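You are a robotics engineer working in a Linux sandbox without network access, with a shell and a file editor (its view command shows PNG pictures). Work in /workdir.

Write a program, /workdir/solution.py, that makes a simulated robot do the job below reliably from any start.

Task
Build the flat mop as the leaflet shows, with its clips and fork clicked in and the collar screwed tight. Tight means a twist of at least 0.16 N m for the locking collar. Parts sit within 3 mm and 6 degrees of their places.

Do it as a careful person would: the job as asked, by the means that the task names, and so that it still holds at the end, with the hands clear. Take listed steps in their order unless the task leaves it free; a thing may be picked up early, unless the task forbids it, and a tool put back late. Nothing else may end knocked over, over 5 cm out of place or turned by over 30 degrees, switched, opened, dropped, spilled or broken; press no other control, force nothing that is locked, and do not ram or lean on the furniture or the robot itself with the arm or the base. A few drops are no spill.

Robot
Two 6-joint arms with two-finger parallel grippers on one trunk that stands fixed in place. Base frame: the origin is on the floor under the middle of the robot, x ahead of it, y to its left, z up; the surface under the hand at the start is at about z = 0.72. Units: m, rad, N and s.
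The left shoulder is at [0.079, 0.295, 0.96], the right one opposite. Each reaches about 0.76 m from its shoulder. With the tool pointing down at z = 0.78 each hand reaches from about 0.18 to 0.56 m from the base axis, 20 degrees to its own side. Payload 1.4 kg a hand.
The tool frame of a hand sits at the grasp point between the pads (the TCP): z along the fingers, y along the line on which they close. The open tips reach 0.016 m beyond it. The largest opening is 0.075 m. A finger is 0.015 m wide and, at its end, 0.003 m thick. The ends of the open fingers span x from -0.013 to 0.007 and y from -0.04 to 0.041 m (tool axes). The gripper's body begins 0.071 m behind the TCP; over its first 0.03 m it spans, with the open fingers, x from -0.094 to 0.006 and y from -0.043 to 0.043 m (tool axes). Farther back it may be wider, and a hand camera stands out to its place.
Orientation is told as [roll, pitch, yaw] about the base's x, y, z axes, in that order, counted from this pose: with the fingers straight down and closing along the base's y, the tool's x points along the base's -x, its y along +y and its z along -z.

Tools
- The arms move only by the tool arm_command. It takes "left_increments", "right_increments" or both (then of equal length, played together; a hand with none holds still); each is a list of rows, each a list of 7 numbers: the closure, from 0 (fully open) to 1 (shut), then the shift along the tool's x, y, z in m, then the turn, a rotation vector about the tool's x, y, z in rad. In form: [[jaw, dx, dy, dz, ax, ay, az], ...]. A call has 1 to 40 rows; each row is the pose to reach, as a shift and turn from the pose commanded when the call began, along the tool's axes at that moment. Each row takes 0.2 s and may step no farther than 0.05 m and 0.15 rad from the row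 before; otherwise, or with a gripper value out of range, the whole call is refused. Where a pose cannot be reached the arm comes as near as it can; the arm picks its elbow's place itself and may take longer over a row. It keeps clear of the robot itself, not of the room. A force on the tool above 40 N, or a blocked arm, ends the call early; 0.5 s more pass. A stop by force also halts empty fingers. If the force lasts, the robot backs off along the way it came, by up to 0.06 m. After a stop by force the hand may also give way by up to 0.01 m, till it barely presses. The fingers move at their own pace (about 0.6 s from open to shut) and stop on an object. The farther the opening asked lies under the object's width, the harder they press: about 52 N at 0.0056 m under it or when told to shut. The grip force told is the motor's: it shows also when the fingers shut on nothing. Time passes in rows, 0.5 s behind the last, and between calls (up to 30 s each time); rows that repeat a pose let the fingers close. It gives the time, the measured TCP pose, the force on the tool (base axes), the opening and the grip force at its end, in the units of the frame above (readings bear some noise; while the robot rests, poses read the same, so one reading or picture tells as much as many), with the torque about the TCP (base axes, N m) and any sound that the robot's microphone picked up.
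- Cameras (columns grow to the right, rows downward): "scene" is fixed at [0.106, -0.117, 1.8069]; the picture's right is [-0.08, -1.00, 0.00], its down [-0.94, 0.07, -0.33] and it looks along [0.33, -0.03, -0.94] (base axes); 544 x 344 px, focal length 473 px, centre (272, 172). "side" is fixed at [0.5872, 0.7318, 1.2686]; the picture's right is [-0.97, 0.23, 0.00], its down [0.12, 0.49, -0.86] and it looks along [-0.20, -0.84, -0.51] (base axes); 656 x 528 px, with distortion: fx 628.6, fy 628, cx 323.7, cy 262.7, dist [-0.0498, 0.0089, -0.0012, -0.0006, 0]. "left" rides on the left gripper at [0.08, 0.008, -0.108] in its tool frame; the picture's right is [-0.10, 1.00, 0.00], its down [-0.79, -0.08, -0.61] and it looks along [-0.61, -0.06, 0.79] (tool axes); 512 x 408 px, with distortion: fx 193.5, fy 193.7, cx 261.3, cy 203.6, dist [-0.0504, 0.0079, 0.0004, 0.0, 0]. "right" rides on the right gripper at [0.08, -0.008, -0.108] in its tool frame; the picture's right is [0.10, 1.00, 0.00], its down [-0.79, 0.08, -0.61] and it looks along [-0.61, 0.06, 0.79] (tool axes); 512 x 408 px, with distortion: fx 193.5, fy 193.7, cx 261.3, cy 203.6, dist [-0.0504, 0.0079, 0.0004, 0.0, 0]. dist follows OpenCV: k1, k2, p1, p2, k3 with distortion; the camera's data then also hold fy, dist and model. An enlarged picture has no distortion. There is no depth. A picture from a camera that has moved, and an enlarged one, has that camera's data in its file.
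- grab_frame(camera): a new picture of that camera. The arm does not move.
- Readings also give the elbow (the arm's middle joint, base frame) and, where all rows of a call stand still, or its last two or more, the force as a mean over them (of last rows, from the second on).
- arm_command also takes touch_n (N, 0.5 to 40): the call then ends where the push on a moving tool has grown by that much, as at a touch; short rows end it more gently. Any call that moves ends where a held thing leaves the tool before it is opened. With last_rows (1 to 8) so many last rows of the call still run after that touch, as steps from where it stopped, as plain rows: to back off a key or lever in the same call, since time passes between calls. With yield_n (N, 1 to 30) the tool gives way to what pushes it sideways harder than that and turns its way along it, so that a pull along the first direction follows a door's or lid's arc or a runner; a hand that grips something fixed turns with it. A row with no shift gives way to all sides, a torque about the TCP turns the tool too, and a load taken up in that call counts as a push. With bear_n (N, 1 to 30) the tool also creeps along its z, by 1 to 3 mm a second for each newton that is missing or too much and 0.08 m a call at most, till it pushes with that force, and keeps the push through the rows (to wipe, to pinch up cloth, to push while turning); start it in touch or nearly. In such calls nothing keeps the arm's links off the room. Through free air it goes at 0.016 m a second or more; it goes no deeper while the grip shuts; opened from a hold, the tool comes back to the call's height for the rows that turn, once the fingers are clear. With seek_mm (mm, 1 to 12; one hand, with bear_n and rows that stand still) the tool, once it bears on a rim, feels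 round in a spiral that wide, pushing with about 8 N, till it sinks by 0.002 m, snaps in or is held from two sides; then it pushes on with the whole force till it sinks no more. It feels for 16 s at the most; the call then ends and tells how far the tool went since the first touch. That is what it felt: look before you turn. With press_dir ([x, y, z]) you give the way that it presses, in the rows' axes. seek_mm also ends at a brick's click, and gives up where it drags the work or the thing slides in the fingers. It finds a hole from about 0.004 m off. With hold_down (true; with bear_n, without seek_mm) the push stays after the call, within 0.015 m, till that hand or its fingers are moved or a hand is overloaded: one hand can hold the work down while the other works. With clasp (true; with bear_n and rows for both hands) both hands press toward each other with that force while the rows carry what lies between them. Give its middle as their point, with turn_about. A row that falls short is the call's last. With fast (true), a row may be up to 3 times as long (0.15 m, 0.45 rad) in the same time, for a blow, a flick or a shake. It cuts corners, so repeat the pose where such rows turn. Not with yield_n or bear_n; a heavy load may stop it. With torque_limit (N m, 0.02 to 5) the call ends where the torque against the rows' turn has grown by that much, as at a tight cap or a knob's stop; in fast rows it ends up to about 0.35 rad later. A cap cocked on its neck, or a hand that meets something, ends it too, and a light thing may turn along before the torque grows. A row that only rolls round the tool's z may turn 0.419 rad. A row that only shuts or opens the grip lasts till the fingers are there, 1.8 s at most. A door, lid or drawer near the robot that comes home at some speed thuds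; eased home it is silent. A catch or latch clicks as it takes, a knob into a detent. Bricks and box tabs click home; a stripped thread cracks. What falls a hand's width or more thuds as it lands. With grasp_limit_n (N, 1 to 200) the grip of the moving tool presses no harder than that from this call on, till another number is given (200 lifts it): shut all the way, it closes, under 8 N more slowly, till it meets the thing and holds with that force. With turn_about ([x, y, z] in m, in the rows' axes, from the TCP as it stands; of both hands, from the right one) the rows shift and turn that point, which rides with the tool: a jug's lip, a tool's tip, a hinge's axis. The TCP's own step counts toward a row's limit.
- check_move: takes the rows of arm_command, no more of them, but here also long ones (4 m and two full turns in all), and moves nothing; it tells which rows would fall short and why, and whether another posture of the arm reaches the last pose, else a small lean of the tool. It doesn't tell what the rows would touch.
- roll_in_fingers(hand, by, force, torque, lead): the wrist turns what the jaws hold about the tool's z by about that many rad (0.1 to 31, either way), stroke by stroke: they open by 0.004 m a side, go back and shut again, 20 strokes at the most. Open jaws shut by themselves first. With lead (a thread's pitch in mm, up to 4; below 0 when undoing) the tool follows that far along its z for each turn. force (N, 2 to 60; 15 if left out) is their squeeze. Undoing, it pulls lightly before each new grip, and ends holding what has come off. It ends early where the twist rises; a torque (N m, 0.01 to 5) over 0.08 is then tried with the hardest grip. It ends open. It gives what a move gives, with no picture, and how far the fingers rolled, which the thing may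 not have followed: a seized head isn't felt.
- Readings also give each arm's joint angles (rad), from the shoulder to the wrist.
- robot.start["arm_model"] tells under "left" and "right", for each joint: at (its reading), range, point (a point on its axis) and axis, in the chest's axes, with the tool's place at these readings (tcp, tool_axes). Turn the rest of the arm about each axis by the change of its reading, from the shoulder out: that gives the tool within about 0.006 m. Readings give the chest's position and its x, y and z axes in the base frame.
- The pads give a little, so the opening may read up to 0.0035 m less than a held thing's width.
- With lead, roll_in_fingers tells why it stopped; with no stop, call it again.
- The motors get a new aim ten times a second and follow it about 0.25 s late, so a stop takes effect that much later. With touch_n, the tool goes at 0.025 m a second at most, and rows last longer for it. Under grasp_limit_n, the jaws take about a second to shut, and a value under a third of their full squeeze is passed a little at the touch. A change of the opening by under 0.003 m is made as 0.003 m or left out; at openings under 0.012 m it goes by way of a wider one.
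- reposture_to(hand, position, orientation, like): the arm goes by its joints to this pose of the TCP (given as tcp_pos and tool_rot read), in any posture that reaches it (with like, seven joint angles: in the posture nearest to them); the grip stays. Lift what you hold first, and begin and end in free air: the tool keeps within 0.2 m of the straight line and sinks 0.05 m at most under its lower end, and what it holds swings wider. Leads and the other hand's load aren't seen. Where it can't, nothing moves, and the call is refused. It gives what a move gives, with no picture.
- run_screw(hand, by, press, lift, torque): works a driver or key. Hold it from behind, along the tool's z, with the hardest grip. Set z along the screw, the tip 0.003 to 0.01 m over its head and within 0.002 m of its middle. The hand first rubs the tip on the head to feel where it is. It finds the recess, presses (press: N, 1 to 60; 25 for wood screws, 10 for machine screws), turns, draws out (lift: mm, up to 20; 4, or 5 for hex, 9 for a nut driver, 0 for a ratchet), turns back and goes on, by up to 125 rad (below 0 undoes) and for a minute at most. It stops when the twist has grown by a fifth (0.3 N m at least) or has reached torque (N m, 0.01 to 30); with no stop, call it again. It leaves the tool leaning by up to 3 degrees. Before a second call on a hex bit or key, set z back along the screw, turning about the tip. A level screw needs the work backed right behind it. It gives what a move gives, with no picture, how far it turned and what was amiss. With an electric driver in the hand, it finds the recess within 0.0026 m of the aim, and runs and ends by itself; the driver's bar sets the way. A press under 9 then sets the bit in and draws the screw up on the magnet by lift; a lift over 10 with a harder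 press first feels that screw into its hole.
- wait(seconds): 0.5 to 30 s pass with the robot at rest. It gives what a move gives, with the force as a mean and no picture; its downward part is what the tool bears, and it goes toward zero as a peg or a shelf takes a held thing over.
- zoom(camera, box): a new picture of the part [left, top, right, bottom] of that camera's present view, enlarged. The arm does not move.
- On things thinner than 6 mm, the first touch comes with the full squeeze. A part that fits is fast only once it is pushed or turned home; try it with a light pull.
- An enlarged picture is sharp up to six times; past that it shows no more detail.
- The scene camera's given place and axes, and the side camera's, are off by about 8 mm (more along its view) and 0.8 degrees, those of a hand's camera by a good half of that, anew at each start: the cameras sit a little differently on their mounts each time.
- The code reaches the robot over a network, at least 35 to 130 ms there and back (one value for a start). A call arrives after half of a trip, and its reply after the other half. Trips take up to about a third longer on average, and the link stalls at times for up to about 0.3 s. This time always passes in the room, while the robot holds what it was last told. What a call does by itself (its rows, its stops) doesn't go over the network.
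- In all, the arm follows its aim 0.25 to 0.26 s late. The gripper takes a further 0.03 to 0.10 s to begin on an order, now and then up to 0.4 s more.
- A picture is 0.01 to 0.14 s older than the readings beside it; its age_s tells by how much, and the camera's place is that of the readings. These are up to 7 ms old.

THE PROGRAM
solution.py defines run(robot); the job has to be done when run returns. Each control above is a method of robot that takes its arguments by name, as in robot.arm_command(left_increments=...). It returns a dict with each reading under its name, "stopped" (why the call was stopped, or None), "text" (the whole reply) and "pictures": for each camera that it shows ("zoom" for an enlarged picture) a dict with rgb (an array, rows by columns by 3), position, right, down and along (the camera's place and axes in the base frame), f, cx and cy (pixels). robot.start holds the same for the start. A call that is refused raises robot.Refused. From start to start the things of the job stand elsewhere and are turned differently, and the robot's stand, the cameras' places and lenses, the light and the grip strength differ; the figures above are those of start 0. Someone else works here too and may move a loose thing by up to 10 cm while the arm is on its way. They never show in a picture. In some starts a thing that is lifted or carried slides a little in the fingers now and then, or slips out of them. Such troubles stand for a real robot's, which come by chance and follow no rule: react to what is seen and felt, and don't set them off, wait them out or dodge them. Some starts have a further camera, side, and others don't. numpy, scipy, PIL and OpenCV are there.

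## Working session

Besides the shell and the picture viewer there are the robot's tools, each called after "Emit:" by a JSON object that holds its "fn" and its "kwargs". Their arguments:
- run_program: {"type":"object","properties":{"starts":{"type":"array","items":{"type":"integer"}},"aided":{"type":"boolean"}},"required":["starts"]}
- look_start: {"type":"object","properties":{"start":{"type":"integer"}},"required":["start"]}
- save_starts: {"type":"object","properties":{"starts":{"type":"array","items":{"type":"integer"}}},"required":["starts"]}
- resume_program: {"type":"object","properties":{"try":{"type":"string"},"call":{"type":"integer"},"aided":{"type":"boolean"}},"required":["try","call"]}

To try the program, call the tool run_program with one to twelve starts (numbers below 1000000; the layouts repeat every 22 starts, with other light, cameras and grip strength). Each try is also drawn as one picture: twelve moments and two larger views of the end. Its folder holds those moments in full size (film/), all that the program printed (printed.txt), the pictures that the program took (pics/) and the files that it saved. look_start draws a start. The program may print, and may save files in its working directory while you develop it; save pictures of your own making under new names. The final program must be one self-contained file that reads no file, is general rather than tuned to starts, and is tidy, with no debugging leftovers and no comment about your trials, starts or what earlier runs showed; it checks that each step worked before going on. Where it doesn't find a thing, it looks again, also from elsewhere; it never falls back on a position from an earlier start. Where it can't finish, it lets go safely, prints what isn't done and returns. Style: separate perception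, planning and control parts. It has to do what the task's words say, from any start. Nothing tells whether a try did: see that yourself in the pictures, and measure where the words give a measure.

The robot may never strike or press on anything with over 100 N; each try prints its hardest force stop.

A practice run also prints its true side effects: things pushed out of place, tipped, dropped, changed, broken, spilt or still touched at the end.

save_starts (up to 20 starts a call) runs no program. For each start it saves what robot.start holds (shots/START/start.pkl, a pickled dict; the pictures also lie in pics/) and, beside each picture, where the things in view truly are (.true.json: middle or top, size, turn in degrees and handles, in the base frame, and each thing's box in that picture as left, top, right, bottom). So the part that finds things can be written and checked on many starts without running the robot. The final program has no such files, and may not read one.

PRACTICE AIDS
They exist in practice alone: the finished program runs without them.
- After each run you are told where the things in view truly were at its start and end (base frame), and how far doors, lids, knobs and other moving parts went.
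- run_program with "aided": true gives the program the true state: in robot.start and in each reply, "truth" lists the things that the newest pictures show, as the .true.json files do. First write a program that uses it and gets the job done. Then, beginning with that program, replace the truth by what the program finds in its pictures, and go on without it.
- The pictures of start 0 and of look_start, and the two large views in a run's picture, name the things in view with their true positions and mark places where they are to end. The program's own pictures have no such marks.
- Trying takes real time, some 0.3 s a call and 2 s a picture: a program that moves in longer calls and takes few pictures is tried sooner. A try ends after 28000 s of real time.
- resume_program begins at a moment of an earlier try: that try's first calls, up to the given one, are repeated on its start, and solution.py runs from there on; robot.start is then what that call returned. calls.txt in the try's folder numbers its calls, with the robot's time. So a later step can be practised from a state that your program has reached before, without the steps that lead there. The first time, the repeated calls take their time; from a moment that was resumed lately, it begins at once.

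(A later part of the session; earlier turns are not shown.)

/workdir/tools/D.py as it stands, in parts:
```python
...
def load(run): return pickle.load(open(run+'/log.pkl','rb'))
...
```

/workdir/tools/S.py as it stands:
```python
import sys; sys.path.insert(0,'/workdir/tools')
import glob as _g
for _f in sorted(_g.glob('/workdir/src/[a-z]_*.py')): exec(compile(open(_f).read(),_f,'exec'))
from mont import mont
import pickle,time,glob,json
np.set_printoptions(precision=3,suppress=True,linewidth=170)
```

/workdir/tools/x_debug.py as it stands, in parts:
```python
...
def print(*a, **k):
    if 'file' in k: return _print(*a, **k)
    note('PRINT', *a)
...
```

```bash
cd /workdir; ls; wc -l src/*; cat src/f_planning.py
```

```text
exp.py
final_065.py
final_067.py
final_075.py
final_080.py
final_082.py
final_084.py
final_086.py
final_088.py
final_100.py
final_102.py
pics
runs
shots
solution.py
src
src_bak_025
src_bak_030
src_bak_031
src_bak_033
src_bak_036
src_bak_042
src_bak_049
src_bak_054
src_bak_061
src_bak_064
src_bak_067
src_bak_075
src_bak_080
src_bak_082
src_bak_084
src_bak_086
src_bak_088
src_bak_100
src_bak_102
start0
tools
view
   196 src/a_geometry.py
    57 src/b_kinematics.py
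   320 src/c_models.py
   302 src/d_perception.py
    70 src/e_calibration.py
   180 src/e_search.py
   306 src/e_vision.py
   155 src/f_planning.py
   266 src/g_transfer.py
   175 src/h_control.py
   280 src/i_worker.py
   392 src/j_fitter.py
   102 src/k_screw.py
   144 src/l_main.py
  2945 total
# =============================================================================
# Planning: room to move
# =============================================================================

BODY_MARGIN = 3 * MM
LINK_BALLS = ([(1, Z * z, 0.05) for z in np.linspace(0, UPPER_ARM, 6)]
              + [(2, rot(-Y * FOREARM_BEND)[:, 2] * z + X * -0.02, 0.05) for z in np.linspace(0, FOREARM, 8)]
              + [(3, mm(0, 0, 20), 0.045), (3, mm(-60, 0, 74), 0.045), (3, mm(-60, 0, 30), 0.04)])
HAND_BALLS = [(6, mm(*point), radius * MM) for *point, radius in (
    (-44, 0, -165, 45), (-44, 0, -115, 50), (-70, 0, -70, 62), (-15, 0, -70, 62), (-20, 0, -20, 55),
    (20, 0, -122, 25), (55, 0, -122, 25), (91, 0, -121, 30))]
FURNITURE = [box((-0.15, -0.44, 0), (0.165, 0.44, 0.875)), box((-0.07, -0.05, 0), (0.03, 0.05, 2)),
             box((-1, -2, 0), (2, 2, TABLE_Z))]
JOINT_ROOM, SPARE_REACH, ACROSS = 0.05, 1.5 * MM, np.cos(58 * DEG)


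def balls(frames, layout):
    """The centres (..., n, 3) and radii of balls that ride on an arm's links."""
    link, offset, radius = (np.array(column) for column in zip(*layout))
    frames = frames[..., link, :, :]
    return (frames[..., :3, :3] @ offset[..., None])[..., 0] + frames[..., :3, 3], radius


class Space:
    """The room that one arm has among solids and beside the other arm."""

    def __init__(self, hand, calibration, solids, other_joints):
        self.hand, self.calibration, self.solids = hand, calibration, FURNITURE + list(solids)
        self.other = balls(links(other_hand(hand), other_joints), LINK_BALLS + HAND_BALLS)

    def strain(self, poses):
        """For tool poses (..., 4, 4): 0 with room in all joints, more near a limit, infinite out of reach."""
        q, spare = self.calibration.posture(self.hand, poses)
        room = np.delete(np.minimum(q - JOINT_LOW, JOINT_HIGH - q), 2, axis=-1).min(axis=-1)
        stretch = ramp(spare, 0.05, 0.006) ** 2 + 10 * ramp(spare, 0.026, 0.006) ** 2 + 5 * ramp(spare, 0.006, 0)
        strain = ramp(room, 0.3, JOINT_ROOM) ** 2 + stretch
        return np.where((room > JOINT_ROOM) & (spare > SPARE_REACH), strain, np.inf)

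    def clearance(self, q, width, load=None, enough=0.03):
        """For joint angles (m, 6): how far arm, hand and load (points in the tool frame) stay from everything."""
        frames = links(self.hand, np.atleast_2d(q))
        local = hand_cloud(width) if load is None else np.vstack([hand_cloud(width), load])
        centres, radii = balls(frames, LINK_BALLS[2:])
        tools = frames[:, 6]
        points = np.concatenate([centres, local @ tools[:, :3, :3].transpose(0, 2, 1) + tools[:, None, :3, 3]], 1)
        radii = np.r_[radii, np.full(len(BODY_CLOUD), BODY_MARGIN), np.zeros(len(local) - len(BODY_CLOUD))]
        low, high = (points - radii[:, None]).min(axis=1) - enough, (points + radii[:, None]).max(axis=1) + enough
        least = np.full(len(points), enough)
        for solid in self.solids:
            near = ((solid.low < high) & (solid.high > low)).all(axis=1)
            if near.any():
                least[near] = np.minimum(least[near], (solid.distance(points[near]) - radii).min(axis=1))
        outer = np.r_[:len(LINK_BALLS) - 2, len(LINK_BALLS) - 2:len(radii):7]
        apart = cdist(points[:, outer].reshape(-1, 3), self.other[0]).reshape(len(points), len(outer), -1)
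        return np.minimum(least, (apart - radii[outer, None] - self.other[1]).min(axis=(1, 2)) - 0.015)

    def clearance_at(self, poses, width, load=None):
        """The clearance at tool poses (..., 4, 4)."""
        q = inverse(self.hand, poses)[0]
        return self.clearance(q.reshape(-1, 6), width, load).reshape(q.shape[:-1])

    def admits(self, tool, width):
        """Whether the hand can be at a pose, if only just."""
        return self.calibration.posture(self.hand, tool)[1] > 0 and self.clearance_at(tool, width) > -3 * MM

    def route(self, start, goal, width, load, margin, narrows):
        """Joint angles to pass through from start to goal, or None: the shortest free way in a lazy roadmap.

        From an end with less room than the margin, the room has to grow, at the latest after the narrows' length.
        """
        ends = np.array([start, goal])
        tools = forward(self.hand, ends)
        allowed = np.minimum(self.clearance(ends, width, load), margin) - 2 * MM
        nodes = [start, goal]
        for T in tools:
            inward = unit((ARM_BASE[self.hand] - T[:3, 3]) * (1, 1, 0))
            for step in (0.04 * Z, 0.09 * Z, 0.16 * Z + 0.04 * inward, 0.1 * Z + 0.1 * inward, -0.07 * T[:3, 2],
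                         -0.14 * T[:3, 2], -0.03 * T[:3, 2]):
                q, spare = inverse(self.hand, shift(step) @ T)
                nodes += [q] if spare > 0 else []
        chance = np.random.default_rng(0)
        nodes += list(start + (goal - start) * chance.random((60, 1))
                      + chance.normal((0, -0.35, 0, 0, 0, 0), (0.35, 0.3, 0.3, 0.3, 0.2, 0.3), (60, 6)))
        nodes = np.clip(nodes, JOINT_LOW + 0.05, JOINT_HIGH - 0.05)
        nodes[:, 2] = np.maximum(nodes[:, 2], FOREARM_BEND + 0.35)
        nodes[:2] = ends

        def free(q):
            places = forward(self.hand, q)[:, None, :3, 3]
            beyond = np.maximum(np.linalg.norm(places - tools[:, :3, 3], axis=-1) - narrows, 0)
            needed = (allowed + 0.15 * beyond).min(axis=1)
            return self.clearance(q, width, load) > np.minimum(needed, margin)

        nodes = nodes[np.r_[True, True, free(nodes[2:])]]
        length = joint_distance(nodes[:, None], nodes)
        cost, checked = length + 0.05, set()
        for _ in range(300):
            before = dijkstra(cost, indices=0, return_predecessors=True)[1]
            if before[1] < 0:
                break
            path = [1]
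            while path[0] != 0:
                path.insert(0, before[path[0]])
            for a, b in zip(path, path[1:]):
                if (a, b) not in checked:
                    checked.add((a, b))
                    if not free(np.linspace(nodes[a], nodes[b], int(length[a, b] / 0.015) + 3)[1:-1]).all():
                        cost[a, b] = cost[b, a] = np.inf
                        break
            else:
                return nodes[path]
        return None


def joint_distance(a, b):
    """About how far the hand's parts travel between two postures."""
    return np.linalg.norm((a - b) * (0.5, 0.5, 0.45, 0.25, 0.18, 0.12), axis=-1)


def other_hand(hand):
    return HANDS[hand == "left"]


def parked(hand, inward=-0.35):
    """Joint angles with the arm folded back, its camera looking down, and turned that far toward the middle."""
    return np.array([-inward if hand == "left" else inward, -0.75, 2.2, 1.05, 0, 0])


def viewpoints(space, target, distances, width, across=0 * Z, count=400):
    """Free joint angles at which the hand's camera sees a target past the fingers and the trunk, the nearest first.

    The line of sight may be asked to run across a direction.
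    """
    chance, sight, found = np.random.default_rng(1), unit((-0.35, 0, 0.94)), []
    for distance in distances:
        yaws = heading(target - ARM_BASE[space.hand]) + chance.uniform(-1.4, 1.4, count)
        R = spins(Z, yaws) @ spins(-Y, chance.uniform(-0.5, 0.9, count)) @ TOOL_DOWN
        poses = transforms(R, target - R @ (CAMERA + distance * sight))
        poses = poses[(space.strain(poses) < 0.7) & (np.abs(R @ sight @ across) < ACROSS)][:40]
        poses = poses[[not hidden(FURNITURE[:1], apply(T, CAMERA), target + ring(0.05, 0, 6), 0).any() for T in poses]]
        if len(poses):
            found += list(inverse(space.hand, poses[space.clearance_at(poses, width) >= 0.03])[0])
        if len(found) >= 25:
            break
    return found


def beside(space, tool, load, point):
    """A pose near the tool's from which its camera sees the most around a point past the load and the fingers."""
    poses = np.array([shift(offset) @ tool for offset in np.vstack([ring(r, 0.006, 12) for r in (0.035, 0.05)])])
    solids = finger_solids(load.width) + [load.kind.hull.moved(load.pose)]
    spots = np.vstack([point + ring(0.012, z, 8) for z in (0, -0.022)])
    unseen = np.array([hidden(solids, CAMERA, apply(inv(T), spots), 2 * MM).mean() for T in poses])
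    cost = 3 * unseen + 0.3 * space.strain(poses) + 10 * np.linalg.norm((poses - tool)[:, :3, 3], axis=1)
    return poses[np.where(space.clearance_at(poses, load.width, load.cloud) > 5 * MM, cost, np.inf).argmin()]
```

```bash
cd /workdir; cat src/b_kinematics.py; cat src/h_control.py
```

```text
# =============================================================================
# The arms' kinematics
# =============================================================================

HANDS = ("left", "right")
ARM_BASE = {"left": np.array([0.06, 0.3, 0.96]), "right": np.array([0.06, -0.3, 0.96])}
TOOL_DOWN = np.diag([-1.0, 1.0, -1.0])
SHOULDER_OUT, UPPER_ARM, FOREARM, FOREARM_BEND = 0.02, 0.264, 0.25224, 0.24017
WRIST_LINK = 0.074
WRIST_IN_TOOL = np.array([-0.044, 0.0, -0.1663])
JOINT_AXES = np.array([Z, Y, Y, Y, X, Z])
JOINT_STIFFNESS = np.array([80.0, 80, 80, 12, 12, 12])
JOINT_LOW = np.array([-2.58, -1.535, FOREARM_BEND, -1.535, -1.535, -2.059])
JOINT_HIGH = np.array([2.58, 2.059, 3.054, 1.535, 1.535, 2.059])


def links(hand, q):
    """The frames (..., 7, 4, 4) behind each of the six joints and at the tool, for angles (..., 6)."""
    offsets = (ARM_BASE[hand], SHOULDER_OUT * X, UPPER_ARM * Z, FOREARM * rot(-Y * FOREARM_BEND)[:, 2],
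               WRIST_LINK * Z, 0 * Z)
    frames = [np.eye(4)]
    for k, (offset, axis) in enumerate(zip(offsets, JOINT_AXES)):
        frames.append(frames[-1] @ transforms(spins(axis, q[..., k]), offset))
    return np.stack(frames[1:] + [frames[-1] @ shift(-WRIST_IN_TOOL)], axis=-3)


def forward(hand, q):
    return links(hand, np.asarray(q))[..., -1, :, :]


def give(hand, q, point, force):
    """By how much the joints' aims must lead them for the hand to exert this force at a point."""
    frames = links(hand, q)[:6]
    axes = (frames[:, :3, :3] @ JOINT_AXES[..., None])[..., 0]
    return (axes * np.cross(point - frames[:, :3, 3], force)).sum(axis=1) / JOINT_STIFFNESS


def inverse(hand, T):
    """Elbow-up joint angles for poses (..., 4, 4), and the spare reach."""
    R = T[..., :3, :3]
    wrist = T[..., :3, 3] + R @ WRIST_IN_TOOL - ARM_BASE[hand]
    q0 = np.arctan2(wrist[..., 1], wrist[..., 0])
    out = np.stack([np.cos(q0), np.sin(q0), 0 * q0], axis=-1)
    side = np.stack([-np.sin(q0), np.cos(q0), 0 * q0], axis=-1)
    lateral = np.einsum("...i,...ij->...j", side, R)
    pitch = wrap(np.arctan2((out * R[..., 2]).sum(-1), R[..., 2, 2]) - 2.4) + 2.4
    r = np.hypot(wrist[..., 0], wrist[..., 1]) - SHOULDER_OUT - WRIST_LINK * np.sin(pitch)
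    h = wrist[..., 2] - WRIST_LINK * np.cos(pitch)
    span = np.hypot(r, h)
    bend = np.arccos(np.clip((span**2 - UPPER_ARM**2 - FOREARM**2) / (2 * UPPER_ARM * FOREARM), -1, 1))
    q1 = np.arctan2(r, h) - np.arctan2(FOREARM * np.sin(bend), UPPER_ARM + FOREARM * np.cos(bend))
    q2 = bend + FOREARM_BEND
    q = np.stack([q0, q1, q2, pitch - q1 - q2, -np.arcsin(np.clip(lateral[..., 2], -1, 1)),
                  np.arctan2(lateral[..., 0], lateral[..., 1])], axis=-1)
    return q, np.minimum(UPPER_ARM + FOREARM - span, span - 0.095)
# =============================================================================
# Control: the arms
# =============================================================================

ROW_SHIFT, ROW_TURN, MOST_ROWS, MOST_CALLS = 0.04, 0.11, 40, 20


def eased(count):
    """Shares of a way for that many rows, the first and last ones shorter."""
    steps = np.minimum(np.minimum(np.arange(count), np.arange(count)[::-1]) + 1.0, 2)
    return np.cumsum(steps) / steps.sum()


def joint_rows(hand, start, goal, pace=1.0):
    shares = np.linspace(0, 1, 41)
    T = forward(hand, start + np.outer(shares, goal - start))
    turns = Rotation.from_matrix(T[1:, :3, :3] @ T[:-1, :3, :3].transpose(0, 2, 1)).magnitude()
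    effort = np.maximum(np.linalg.norm(np.diff(T[:, :3, 3], axis=0), axis=1) / ROW_SHIFT, turns / ROW_TURN) / pace
    effort = np.r_[0, np.cumsum(effort + 1e-9)]
    shares = np.interp(eased(int(effort[-1]) + 2) * effort[-1], effort, shares)
    return list(forward(hand, start + np.outer(shares, goal - start)))


class Arm:
    """One soft arm. It is told true poses, which its calibration turns into those of its readings.

    Its aim is the pose last commanded, which is only guessed after a call that has stopped or fallen short. Its
    lead is how far the joints' aims had to be ahead of them, against weight and friction, at the last stop in free air.
    """

    def __init__(self, link, hand, calibration):
        self.link, self.hand, self.calibration = link, hand, calibration
        self.closure, self.lead = 1 - self.width / WIDEST, np.zeros(6)
        self.aim, self.guessed = self.reading, False

    def read(self, name):
        return np.array(self.link.readings[f"{self.hand}_{name}"], float)

    @property
    def reading(self):
        return pose(Rotation.from_euler("xyz", self.read("tool_rot")).as_matrix() @ TOOL_DOWN, self.read("tcp_pos"))

    @property
    def tool(self):
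        return self.calibration.tool(self.hand, self.reading)

    @property
    def joints(self):
        return inverse(self.hand, self.tool)[0]

    @property
    def width(self):
        return float(self.read("gripper_width"))

    def posture(self, tool=None):
        """The joint readings, now or when the tool has this pose."""
        return (inverse(self.hand, self.reading) if tool is None else self.calibration.posture(self.hand, tool))[0]

    def play(self, aims, leaning=False):
        """Runs through the aims in as many calls as they need; tells if it got through.

        Where a row falls short, a free arm's aim lies by its reading, but a leaning arm's far beyond it.
        """
        while aims:
            steps = inv(self.aim) @ np.array(aims[:MOST_ROWS])
            turns = Rotation.from_matrix(steps[:, :3, :3]).as_rotvec()
            count = np.argmax(np.r_[np.linalg.norm(turns, axis=1), np.inf] > 2)
            rows = np.c_[np.full(len(steps), np.clip(self.closure, 0, 1)), steps[:, :3, 3], turns][:count]
            reply = self.link.call("arm_command", **{f"{self.hand}_increments": rows.tolist()})
            stopped, short = reply["stopped"], re.search(r"out of reach.*?row (\d+)", reply["text"])
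            if stopped or short:
                self.aim, self.guessed = aims[int(short[1]) - 1] if leaning and not stopped else self.reading, True
                if stopped and not leaning:
                    raise Trouble(f"the {self.hand} arm {stopped}")
                return False
            self.aim, aims = aims[count - 1], aims[count:]
        return True

    def follow(self, postures, pace=1.0, leaning=False):
        postures = [inverse(self.hand, self.aim)[0], *postures]
        aims = [T for a, b in zip(postures, postures[1:]) for T in joint_rows(self.hand, a, b, pace)]
        return self.play(aims + aims[-1:] * 2, leaning)

    def travel(self, route):
        """Follows a route through free air, where the aim is known to lie by the reading; tells if it got there."""
        if self.guessed:
            self.aim, self.guessed = self.reading, False
        postures = [self.posture(T) for T in forward(self.hand, route[1:])]
        through = self.follow(np.clip(postures, JOINT_LOW + 0.02, JOINT_HIGH - 0.02))
        return through or np.linalg.norm(gap(self.tool, forward(self.hand, route[-1]))[:3]) < 0.03

    def slide(self, tool, step=0.012):
        """Goes straight to a pose, keeping the lead that the joints' aims have now."""
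        start, q = self.tool, self.posture()
        lead, way = inverse(self.hand, self.aim)[0] - q, gap(start, tool)
        count = int(max(np.linalg.norm(way[:3]) / step, np.linalg.norm(way[3:]) / (0.6 * ROW_TURN),
                        np.abs(self.posture(tool) - q).max() / (8 * step))) + 1
        aims = [forward(self.hand, self.posture(nudge(start, way * (k + 1) / count)) + lead) for k in range(count)]
        self.play(aims + aims[-1:] * 2)

    def exert(self, force, point, tool=None):
        """Leans on what the hand touches, here or at a pose, with about this force at a point; tells if it could."""
        q = self.posture(tool)
        return self.follow([q + self.lead + give(self.hand, q, point, force)], 0.3, leaning=True)

    def relax(self):
        """Takes the push off, going on past rows that fall short near the trunk."""
        posture = self.posture() + self.lead
        for _ in range(MOST_CALLS):
            if self.follow([posture], 0.4, leaning=True):
                return

    def open_to(self, width):
        self.closure = 1 - min(width, WIDEST) / WIDEST
        self.play([self.aim])

    @contextmanager
    def way_back(self, width=None):
        """If the work within fails, the hand opens to the width, if one is given, and goes back to where it is now."""
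        start = self.tool
        try:
            yield
        except Trouble:
            self.relax()
            if width:
                self.open_to(width)
            self.slide(start, 0.006)
            raise


class Approach:
    """Stops of an arm near one pose, each with a run-up in which every joint moves as it will along the way.

    So play and friction act alike at each stop, and what the aim must lead by is learnt from the earlier ones.
    """

    def __init__(self, arm, tool, way):
        back = arm.posture(shift(-0.012 * unit(way)) @ tool) - arm.posture(tool)
        self.arm, self.way, self.leads = arm, unit(way), []
        self.run_up = np.where(back < -0.002, -1, 1) * np.clip(np.abs(back), 0.018, 0.07)

    def settle(self, tool, tolerance=np.inf, point=PADS):
        """Comes to the pose, again and again till a point of the tool is that near its line."""
        arm, goal, misses = self.arm, self.arm.posture(tool), []
        for attempt in range(6):
            aim = goal + (np.mean(self.leads[-4:], axis=0) if self.leads else 0)
            arm.follow([aim + self.run_up, aim + self.run_up, aim], 0.5)
            self.leads.append(aim - arm.posture())
            miss = apply(arm.tool, point) - apply(tool, point)
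            note("   settle", miss * 1000)
            if np.hypot(np.linalg.norm(np.cross(miss, self.way)), miss @ self.way / 4) < tolerance * (1 + attempt / 4):
                break
            misses.append(np.linalg.norm(miss))
            if attempt > 1 and min(misses[-2:]) > 6 * MM:
                raise Trouble(f"something holds up the {arm.hand} hand")
        arm.lead = np.mean(self.leads[-2:], axis=0)
        note("   lead", arm.lead * 1000, "run", np.sign(self.run_up), "q", goal, (arm.aim - arm.reading)[:3, 3] * 1000)


class Link:
    """The connection to the robot, with its newest readings and whether the last catch heard took or gave way."""

    def __init__(self, robot):
        self.robot, self.readings, self.latched = robot, robot.start, False

    def call(self, name, **arguments):
        try:
            reply = getattr(self.robot, name)(**arguments)
        except self.robot.Refused as refusal:
            raise Trouble(f"{name} was refused: {refusal}") from refusal
        for sound in re.findall("snap|click|pop", " ".join(re.findall("heard: (.*)", reply["text"]))):
            self.latched = sound != "pop"
        if "left_tcp_pos" in reply:
            self.readings = reply
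        return reply
```

```bash
cd /workdir; sed -n 1,120p src/i_worker.py; cat tools/D.py | head -40; cat tools/py; grep -n "hand_cloud\|BODY_CLOUD" src/*.py | head -20
```

```text
# =============================================================================
# Control: looking around, taking and putting down
# =============================================================================

class Worker:
    """Moves the arms among the things on the table and keeps the world up to date."""

    def __init__(self, robot):
        self.link, calibration = Link(robot), Calibration()
        self.arms = {hand: Arm(self.link, hand, calibration) for hand in HANDS}
        self.cameras, self.world = Cameras(self.link, self.arms), World(calibration)
        self.load = None
        self.unknown, self.mistaken = [], []
        self.looked_from = {hand: [parked(hand)] for hand in HANDS}

    def space(self, hand):
        solids = self.world.obstacles() + self.unknown
        return Space(hand, self.world.calibration, solids, self.arms[other_hand(hand)].joints)

    def cargo(self, hand):
        return self.load.cloud if self.load and self.load.hand == hand else None

    def route(self, hand, joints):
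        arm, space = self.arms[hand], self.space(hand)
        for margin, narrows in mm((22, 0), (13, 0), (7, 0), (13, 30), (7, 50)):
            route = space.route(arm.joints, joints, arm.width, self.cargo(hand), margin, narrows)
            if route is not None:
                return route
        raise Trouble(f"the {hand} arm finds no free way")

    def travel(self, hand, joints):
        """Takes an arm to a posture, by a new route from wherever it falls short."""
        if not any(self.arms[hand].travel(self.route(hand, joints)) for _ in range(4)):
            raise Trouble(f"the {hand} arm does not get there")

    def park(self, *hands):
        """Folds arms back. Nothing holds them there, so one that rests far from its aim has lost track of it."""
        for arm in map(self.arms.get, hands):
            if joint_distance(arm.joints, parked(arm.hand)) > 0.03:
                self.travel(arm.hand, parked(arm.hand))
            arm.guessed |= np.linalg.norm(gap(arm.aim, arm.reading)[:3]) > 12 * MM

    @contextmanager
    def overlooking(self, hand):
        """Turns a parked hand's camera to the middle of the table for a while."""
        self.travel(hand, parked(hand, 0.3))
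        yield
        self.park(hand)

    def go(self, hand, tool):
        self.park(other_hand(hand))
        self.travel(hand, inverse(hand, tool)[0])

    def free_hands(self, point):
        """The hands that hold nothing, the one nearer to a point first."""
        hands = [hand for hand in HANDS if self.cargo(hand) is None]
        return sorted(hands, key=lambda hand: np.linalg.norm(point - ARM_BASE[hand]))

    def look_at(self, target, distances, hands=None, across=0 * Z):
        """Brings a hand's camera to a target, from a posture unlike the last ones; gives the hand."""
        for direction, hand in itertools.product((across, 0 * Z), hands or self.free_hands(target)):
            self.park(other_hand(hand))
            choices = viewpoints(self.space(hand), target, distances, self.arms[hand].width, direction)
            if choices:
                earlier = self.looked_from[hand]
                earlier.append(max(choices, key=lambda q: min(np.linalg.norm(q - other) for other in earlier[-4:])))
                self.travel(hand, earlier[-1])
                return hand
        raise Trouble("no hand gets a view of the place")

    @contextmanager
    def keeping_high(self):
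        """Keeps the arms above the parts, while it is not known where they lie."""
        self.unknown = [box((0.15, -1, 0), (1, 1, TABLE_Z + 0.085))]
        if self.world.stand:
            self.unknown.append(drum(((0.04, 0), (0.04, 0.23)), self.world.stand.pose, 12))
        try:
            yield
        finally:
            self.unknown = []

    def spot_plate(self):
        """Finds the plate with the scene camera, or else with a hand's; gives that camera's name and the pose seen."""
        for name in ("scene", *self.free_hands(self.world.plate[:3, 3])):
            with self.overlooking(name) if name in HANDS else nullcontext(), suppress(Trouble):
                seen = find_plate(self.cameras, self.world, name)
                self.world.calibration.loosen_plate(0.02, seen)
                return name, seen
        raise Trouble("the plate is not in sight")

    def wake(self):
        """Parks the arms over whatever lies below them, and fits the cameras and the arms to the scene."""
        world, cameras = self.world, self.cameras
        for hand, arm in self.arms.items():
            self.unknown = [box((0.3, -1, 0), (1, 1, min(arm.tool[2, 3] - 0.03, 0.99)))]
            world.wall = min(-0.62, arm.tool[1, 3] - 0.1)
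            if arm.width < WIDEST - 2 * MM:
                arm.open_to(WIDEST)
            self.park(hand)
        (finder, seen), mounted = self.spot_plate(), {}
        for hand in HANDS:
            with self.overlooking(hand), suppress(Trouble):
                cameras.balance(hand)
                mounted[hand] = cameras.fit_mount(hand)
                sight_plate(cameras, world, hand, 0.05)
        cameras.align(finder, seen, world.plate)
        views = cameras.tiles("scene") + [cameras.look("right")]
        world.leaflet = find_leaflet([cameras.look("scene"), views[-1]], world.plate)
        world.stand = next(iter(search(STAND, views, world.built_things(), 1, doubt=6)), None)
        world.wall = right_edge(bare_table(views))
        with self.keeping_high():
            for hand, count in itertools.product(HANDS[::-1], range(4)):
                with suppress(Trouble):
                    self.look_at(world.plate[:3, 3], (0.25, 0.3, 0.36, 0.43, 0.5), [hand])
                    mounted[hand] = mounted[hand] or cameras.fit_mount(hand)
                    sight_plate(cameras, world, hand, 0.03 if count < 2 else 0.012)
            self.park(*HANDS)

    def outlooks(self):
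        """Sets of views of the table: from the scene camera first, then from the hands at more and more places."""
from S import *
import os
def load(run): return pickle.load(open(run+'/log.pkl','rb'))
RUNS=sorted(glob.glob('/workdir/runs/009_*')+glob.glob('/workdir/runs/010_*'))
G=lambda a,g=0.65:((np.asarray(a)/255.)**g*255).astype(np.uint8)
KN={'mop plate':PLATE,'cloth clip':CLIP,'swivel fork':FORK,'handle socket':SOCKET,'pivot pin':PIN,'handle tube':TUBE,'locking collar':COLLAR,'handle stand':STAND}
BY={k.name:k for k in KN.values()}
def campose(c): return pose(Rotation.from_matrix(np.c_[c['right'],c['down'],c['along']]).as_matrix(),c['position'])
def tpose(t):
    k=KN[t['name']]; R=rot(Z*t['yaw']*DEG)@(rot(X*np.pi/2) if t['tilt']>45 else np.eye(3)); return pose(R,t['centre']-R@k.middle)
def things(log): return [(KN[t['name']],tpose(t)) for l in log if l['tag']=='things' for t in l['things'] if t['name'] in KN]
def tchroma(log,cam):
    c=[l for l in log if l['tag']=='wide' and l['cam']==cam][0]['pic']; v=View(c['rgb'],campose(c),c['f'],(c['cx']-.5,c['cy']-.5),(0,0))
    uv=v.project(disc(0.2,0.01)+[0.45,-0.1,0.72]); uv=uv[v.shows(uv)]; a,b=chroma(sample(v.image,uv)); return np.median(a),np.median(b)
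def mkview(log,l,cam=None):
    c=l['pic']; h=l['cam']; bl=[s.moved(l['read'][h]) for s in finger_solids(l['width'][h])] if h in HANDS else []
    v=View(c['rgb'],campose(c),c['f'],(c['cx']-.5,c['cy']-.5),tchroma(log,h),bl); v.rgb=c['rgb']
    if cam is not None:
        D=cam@inv(v.camera); v.camera=cam; v.blockers=[s.moved(D) for s in v.blockers]
    return v
def overlay(v,shape,T,txt='',blockers=(),im=None,g=0.65):
    im=G(np.clip(v.image,0,255),g).copy() if im is None else im; e=visible_edges(shape,T,v,blockers)
    for p,w in zip(e.uv,e.weight): cv2.circle(im,(int(round(p[0])),int(round(p[1]))),1,(0,255,0) if w==1 else (255,0,255),-1)
    cv2.putText(im,txt,(4,24),0,0.8,(255,255,0),2); return im
def calibrated(r,log):
    pl=pickle.load(open('/tmp/plates.pkl','rb')); c=Calibration(); P=[T for k,T in things(log) if k is PLATE][0]; c.state[-3:]=P[0,3],P[1,3],heading(P[:3,0]); c.spread[-3:,-3:]=np.diag([4e-4,4e-4,.006])**2
    for i,l in enumerate(log):
        if l['tag']=='plate':
            h=l['cam']; rd=l['read'][h]; c.update(h,rd,Fit(c.tool(h,rd)@inv(rd)@pl[r,i][0],pl[r,i][1],1,1,99))
    return c
def calview(log,l,c):
    h=l['cam']; return mkview(log,l,c.tool(h,l['read'][h])@inv(l['read'][h])@campose(l['pic'])) if h in HANDS else mkview(log,l)
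def _rich(x):
    if isinstance(x,dict) and '_view' in x:
        rgb=cv2.imdecode(x['_view'],1); v=View(rgb,x['camera'],x['f'],x['centre'],x['chroma'],_rich(x['blockers'])); v.rgb=rgb; return v
    if isinstance(x,dict) and '_solid' in x: return Solid(x['_solid'].astype(float),x['planes'].astype(float))
    if isinstance(x,list): return [_rich(y) for y in x]
    return x
class Rec:
    def __init__(s,f):
#!/bin/bash
OMP_NUM_THREADS=1 OPENBLAS_NUM_THREADS=1 PYTHONPATH=$PYTHONPATH:/workdir/tools exec python "$@"
src/c_models.py:186:BODY_CLOUD = np.vstack([solid.cloud(14 * MM) for solid in HAND_BODY])
src/c_models.py:193:def hand_cloud(width):
src/c_models.py:194:    return np.vstack([BODY_CLOUD, FINGER_CLOUDS[0] - Y * width / 2, FINGER_CLOUDS[1] + Y * width / 2])
src/c_models.py:250:            solid.distance(apply(grasp.tool, BODY_CLOUD)).min() for solid in self.shape.solids) > 8 * MM]
src/f_planning.py:42:        local = hand_cloud(width) if load is None else np.vstack([hand_cloud(width), load])
src/f_planning.py:46:        radii = np.r_[radii, np.full(len(BODY_CLOUD), BODY_MARGIN), np.zeros(len(local) - len(BODY_CLOUD))]
src/g_transfer.py:10:HAND_OUTLINE = hand_cloud(0.03)[ConvexHull(hand_cloud(0.03)).vertices]
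```

```bash
cd /workdir; cat > /tmp/an.py <<'EOF'
from D import *
import pickle,re
d=pickle.load(open('runs/105_start200/checks.pkl','rb'))
print(len(d)); 
for qs,t in d[:6]:
    print(np.shape(qs), t[:400].replace('\n',' | '))
import collections
print(collections.Counter(re.sub(r'[\d\.\-]+','#',t)[:200] for _,t in d).most_common(12))
EOF
tools/py /tmp/an.py
```

```text
330
(24, 6) every row is in reach
(24, 6) left hand would fall short: row 20, 21, 22, 23, 24 (row 20: the arm would meet the robot's body; short by 0.004 m and 0.052 rad; no clear posture reaches the last pose from here; it does with the tool turned by [0.419, 0.0, -0.314] rad about the base axes)
(24, 6) every row is in reach
(24, 6) every row is in reach
(24, 6) left hand would fall short: row 6, 7, 8, 9, 10, 11, 12, 13, 14, 15, 16, 17, 18, 19, 20, 21, 22, 23, 24 (row 6: the arm would meet the robot's body; short by 0.017 m and 0.07 rad; no clear posture reaches the last pose from here)
(24, 6) every row is in reach
[('every row is in reach', 239), ("left hand would fall short: row #, #, #, #, #, #, #, #, #, #, #, #, #, #, #, #, #, # (row #: the arm would meet the robot's body; short by # m and # rad; no clear posture reaches the last pose from he", 7), ("left hand would fall short: row #, #, #, #, #, #, #, #, #, #, #, #, #, #, #, # (row #: the arm would meet the robot's body; short by # m and # rad; no clear posture reaches the last pose from here)", 5), ("left hand would fall short: row #, #, #, #, # (row #: the arm would meet the robot's body; short by # m and # rad; no clear posture reaches the last pose from here)", 5), ("left hand would fall short: row #, #, #, #, #, #, #, #, #, #, #, #, #, #, #, #, #, #, # (row #: the arm would meet the robot's body; short by # m and # rad; no clear posture reaches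 the last pose from", 4), ("left hand would fall short: row #, #, #, #, #, #, #, #, #, #, #, # (row #: the arm would meet the robot's body; short by # m and # rad; no clear posture reaches the last pose from here)", 4), ("left hand would fall short: row #, #, #, #, #, #, #, #, #, #, #, #, #, #, #, #, # (row #: the arm would meet the robot's body; short by # m and # rad; no clear posture reaches the last pose from here)", 4), ("left hand would fall short: row #, # (row #: the arm would meet the robot's body; short by # m and # rad; no clear posture reaches the last pose from here; it does with the tool turned by [#, #, #] ra", 4), ("left hand would fall short: row #, #, #, #, #, #, #, #, #, #, #, #, #, # (row #: the arm would meet the robot's body; short by # m and # rad; no clear posture reaches the last pose from here)", 4), ("left hand would fall short: row #, #, #, #, #, #, #, #, #, #, #, #, #, #, # (row #: the arm would meet the robot's body; short by # m and # rad; no clear posture reaches the last pose from here; it do", 4), ("left hand would fall short: row #, #, #, #, #, #, #, #, #, #, #, #, #, #, #, #, # (row #: the arm would meet the robot's body; short by # m and # rad; no clear posture reaches the last pose from here;", 3), ("left hand would fall short: row #, #, # (row #: the arm would meet the robot's body; short by # m and # rad; no clear posture reaches the last pose from here; it does with the tool turned by [#, #, #]", 3)]
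```

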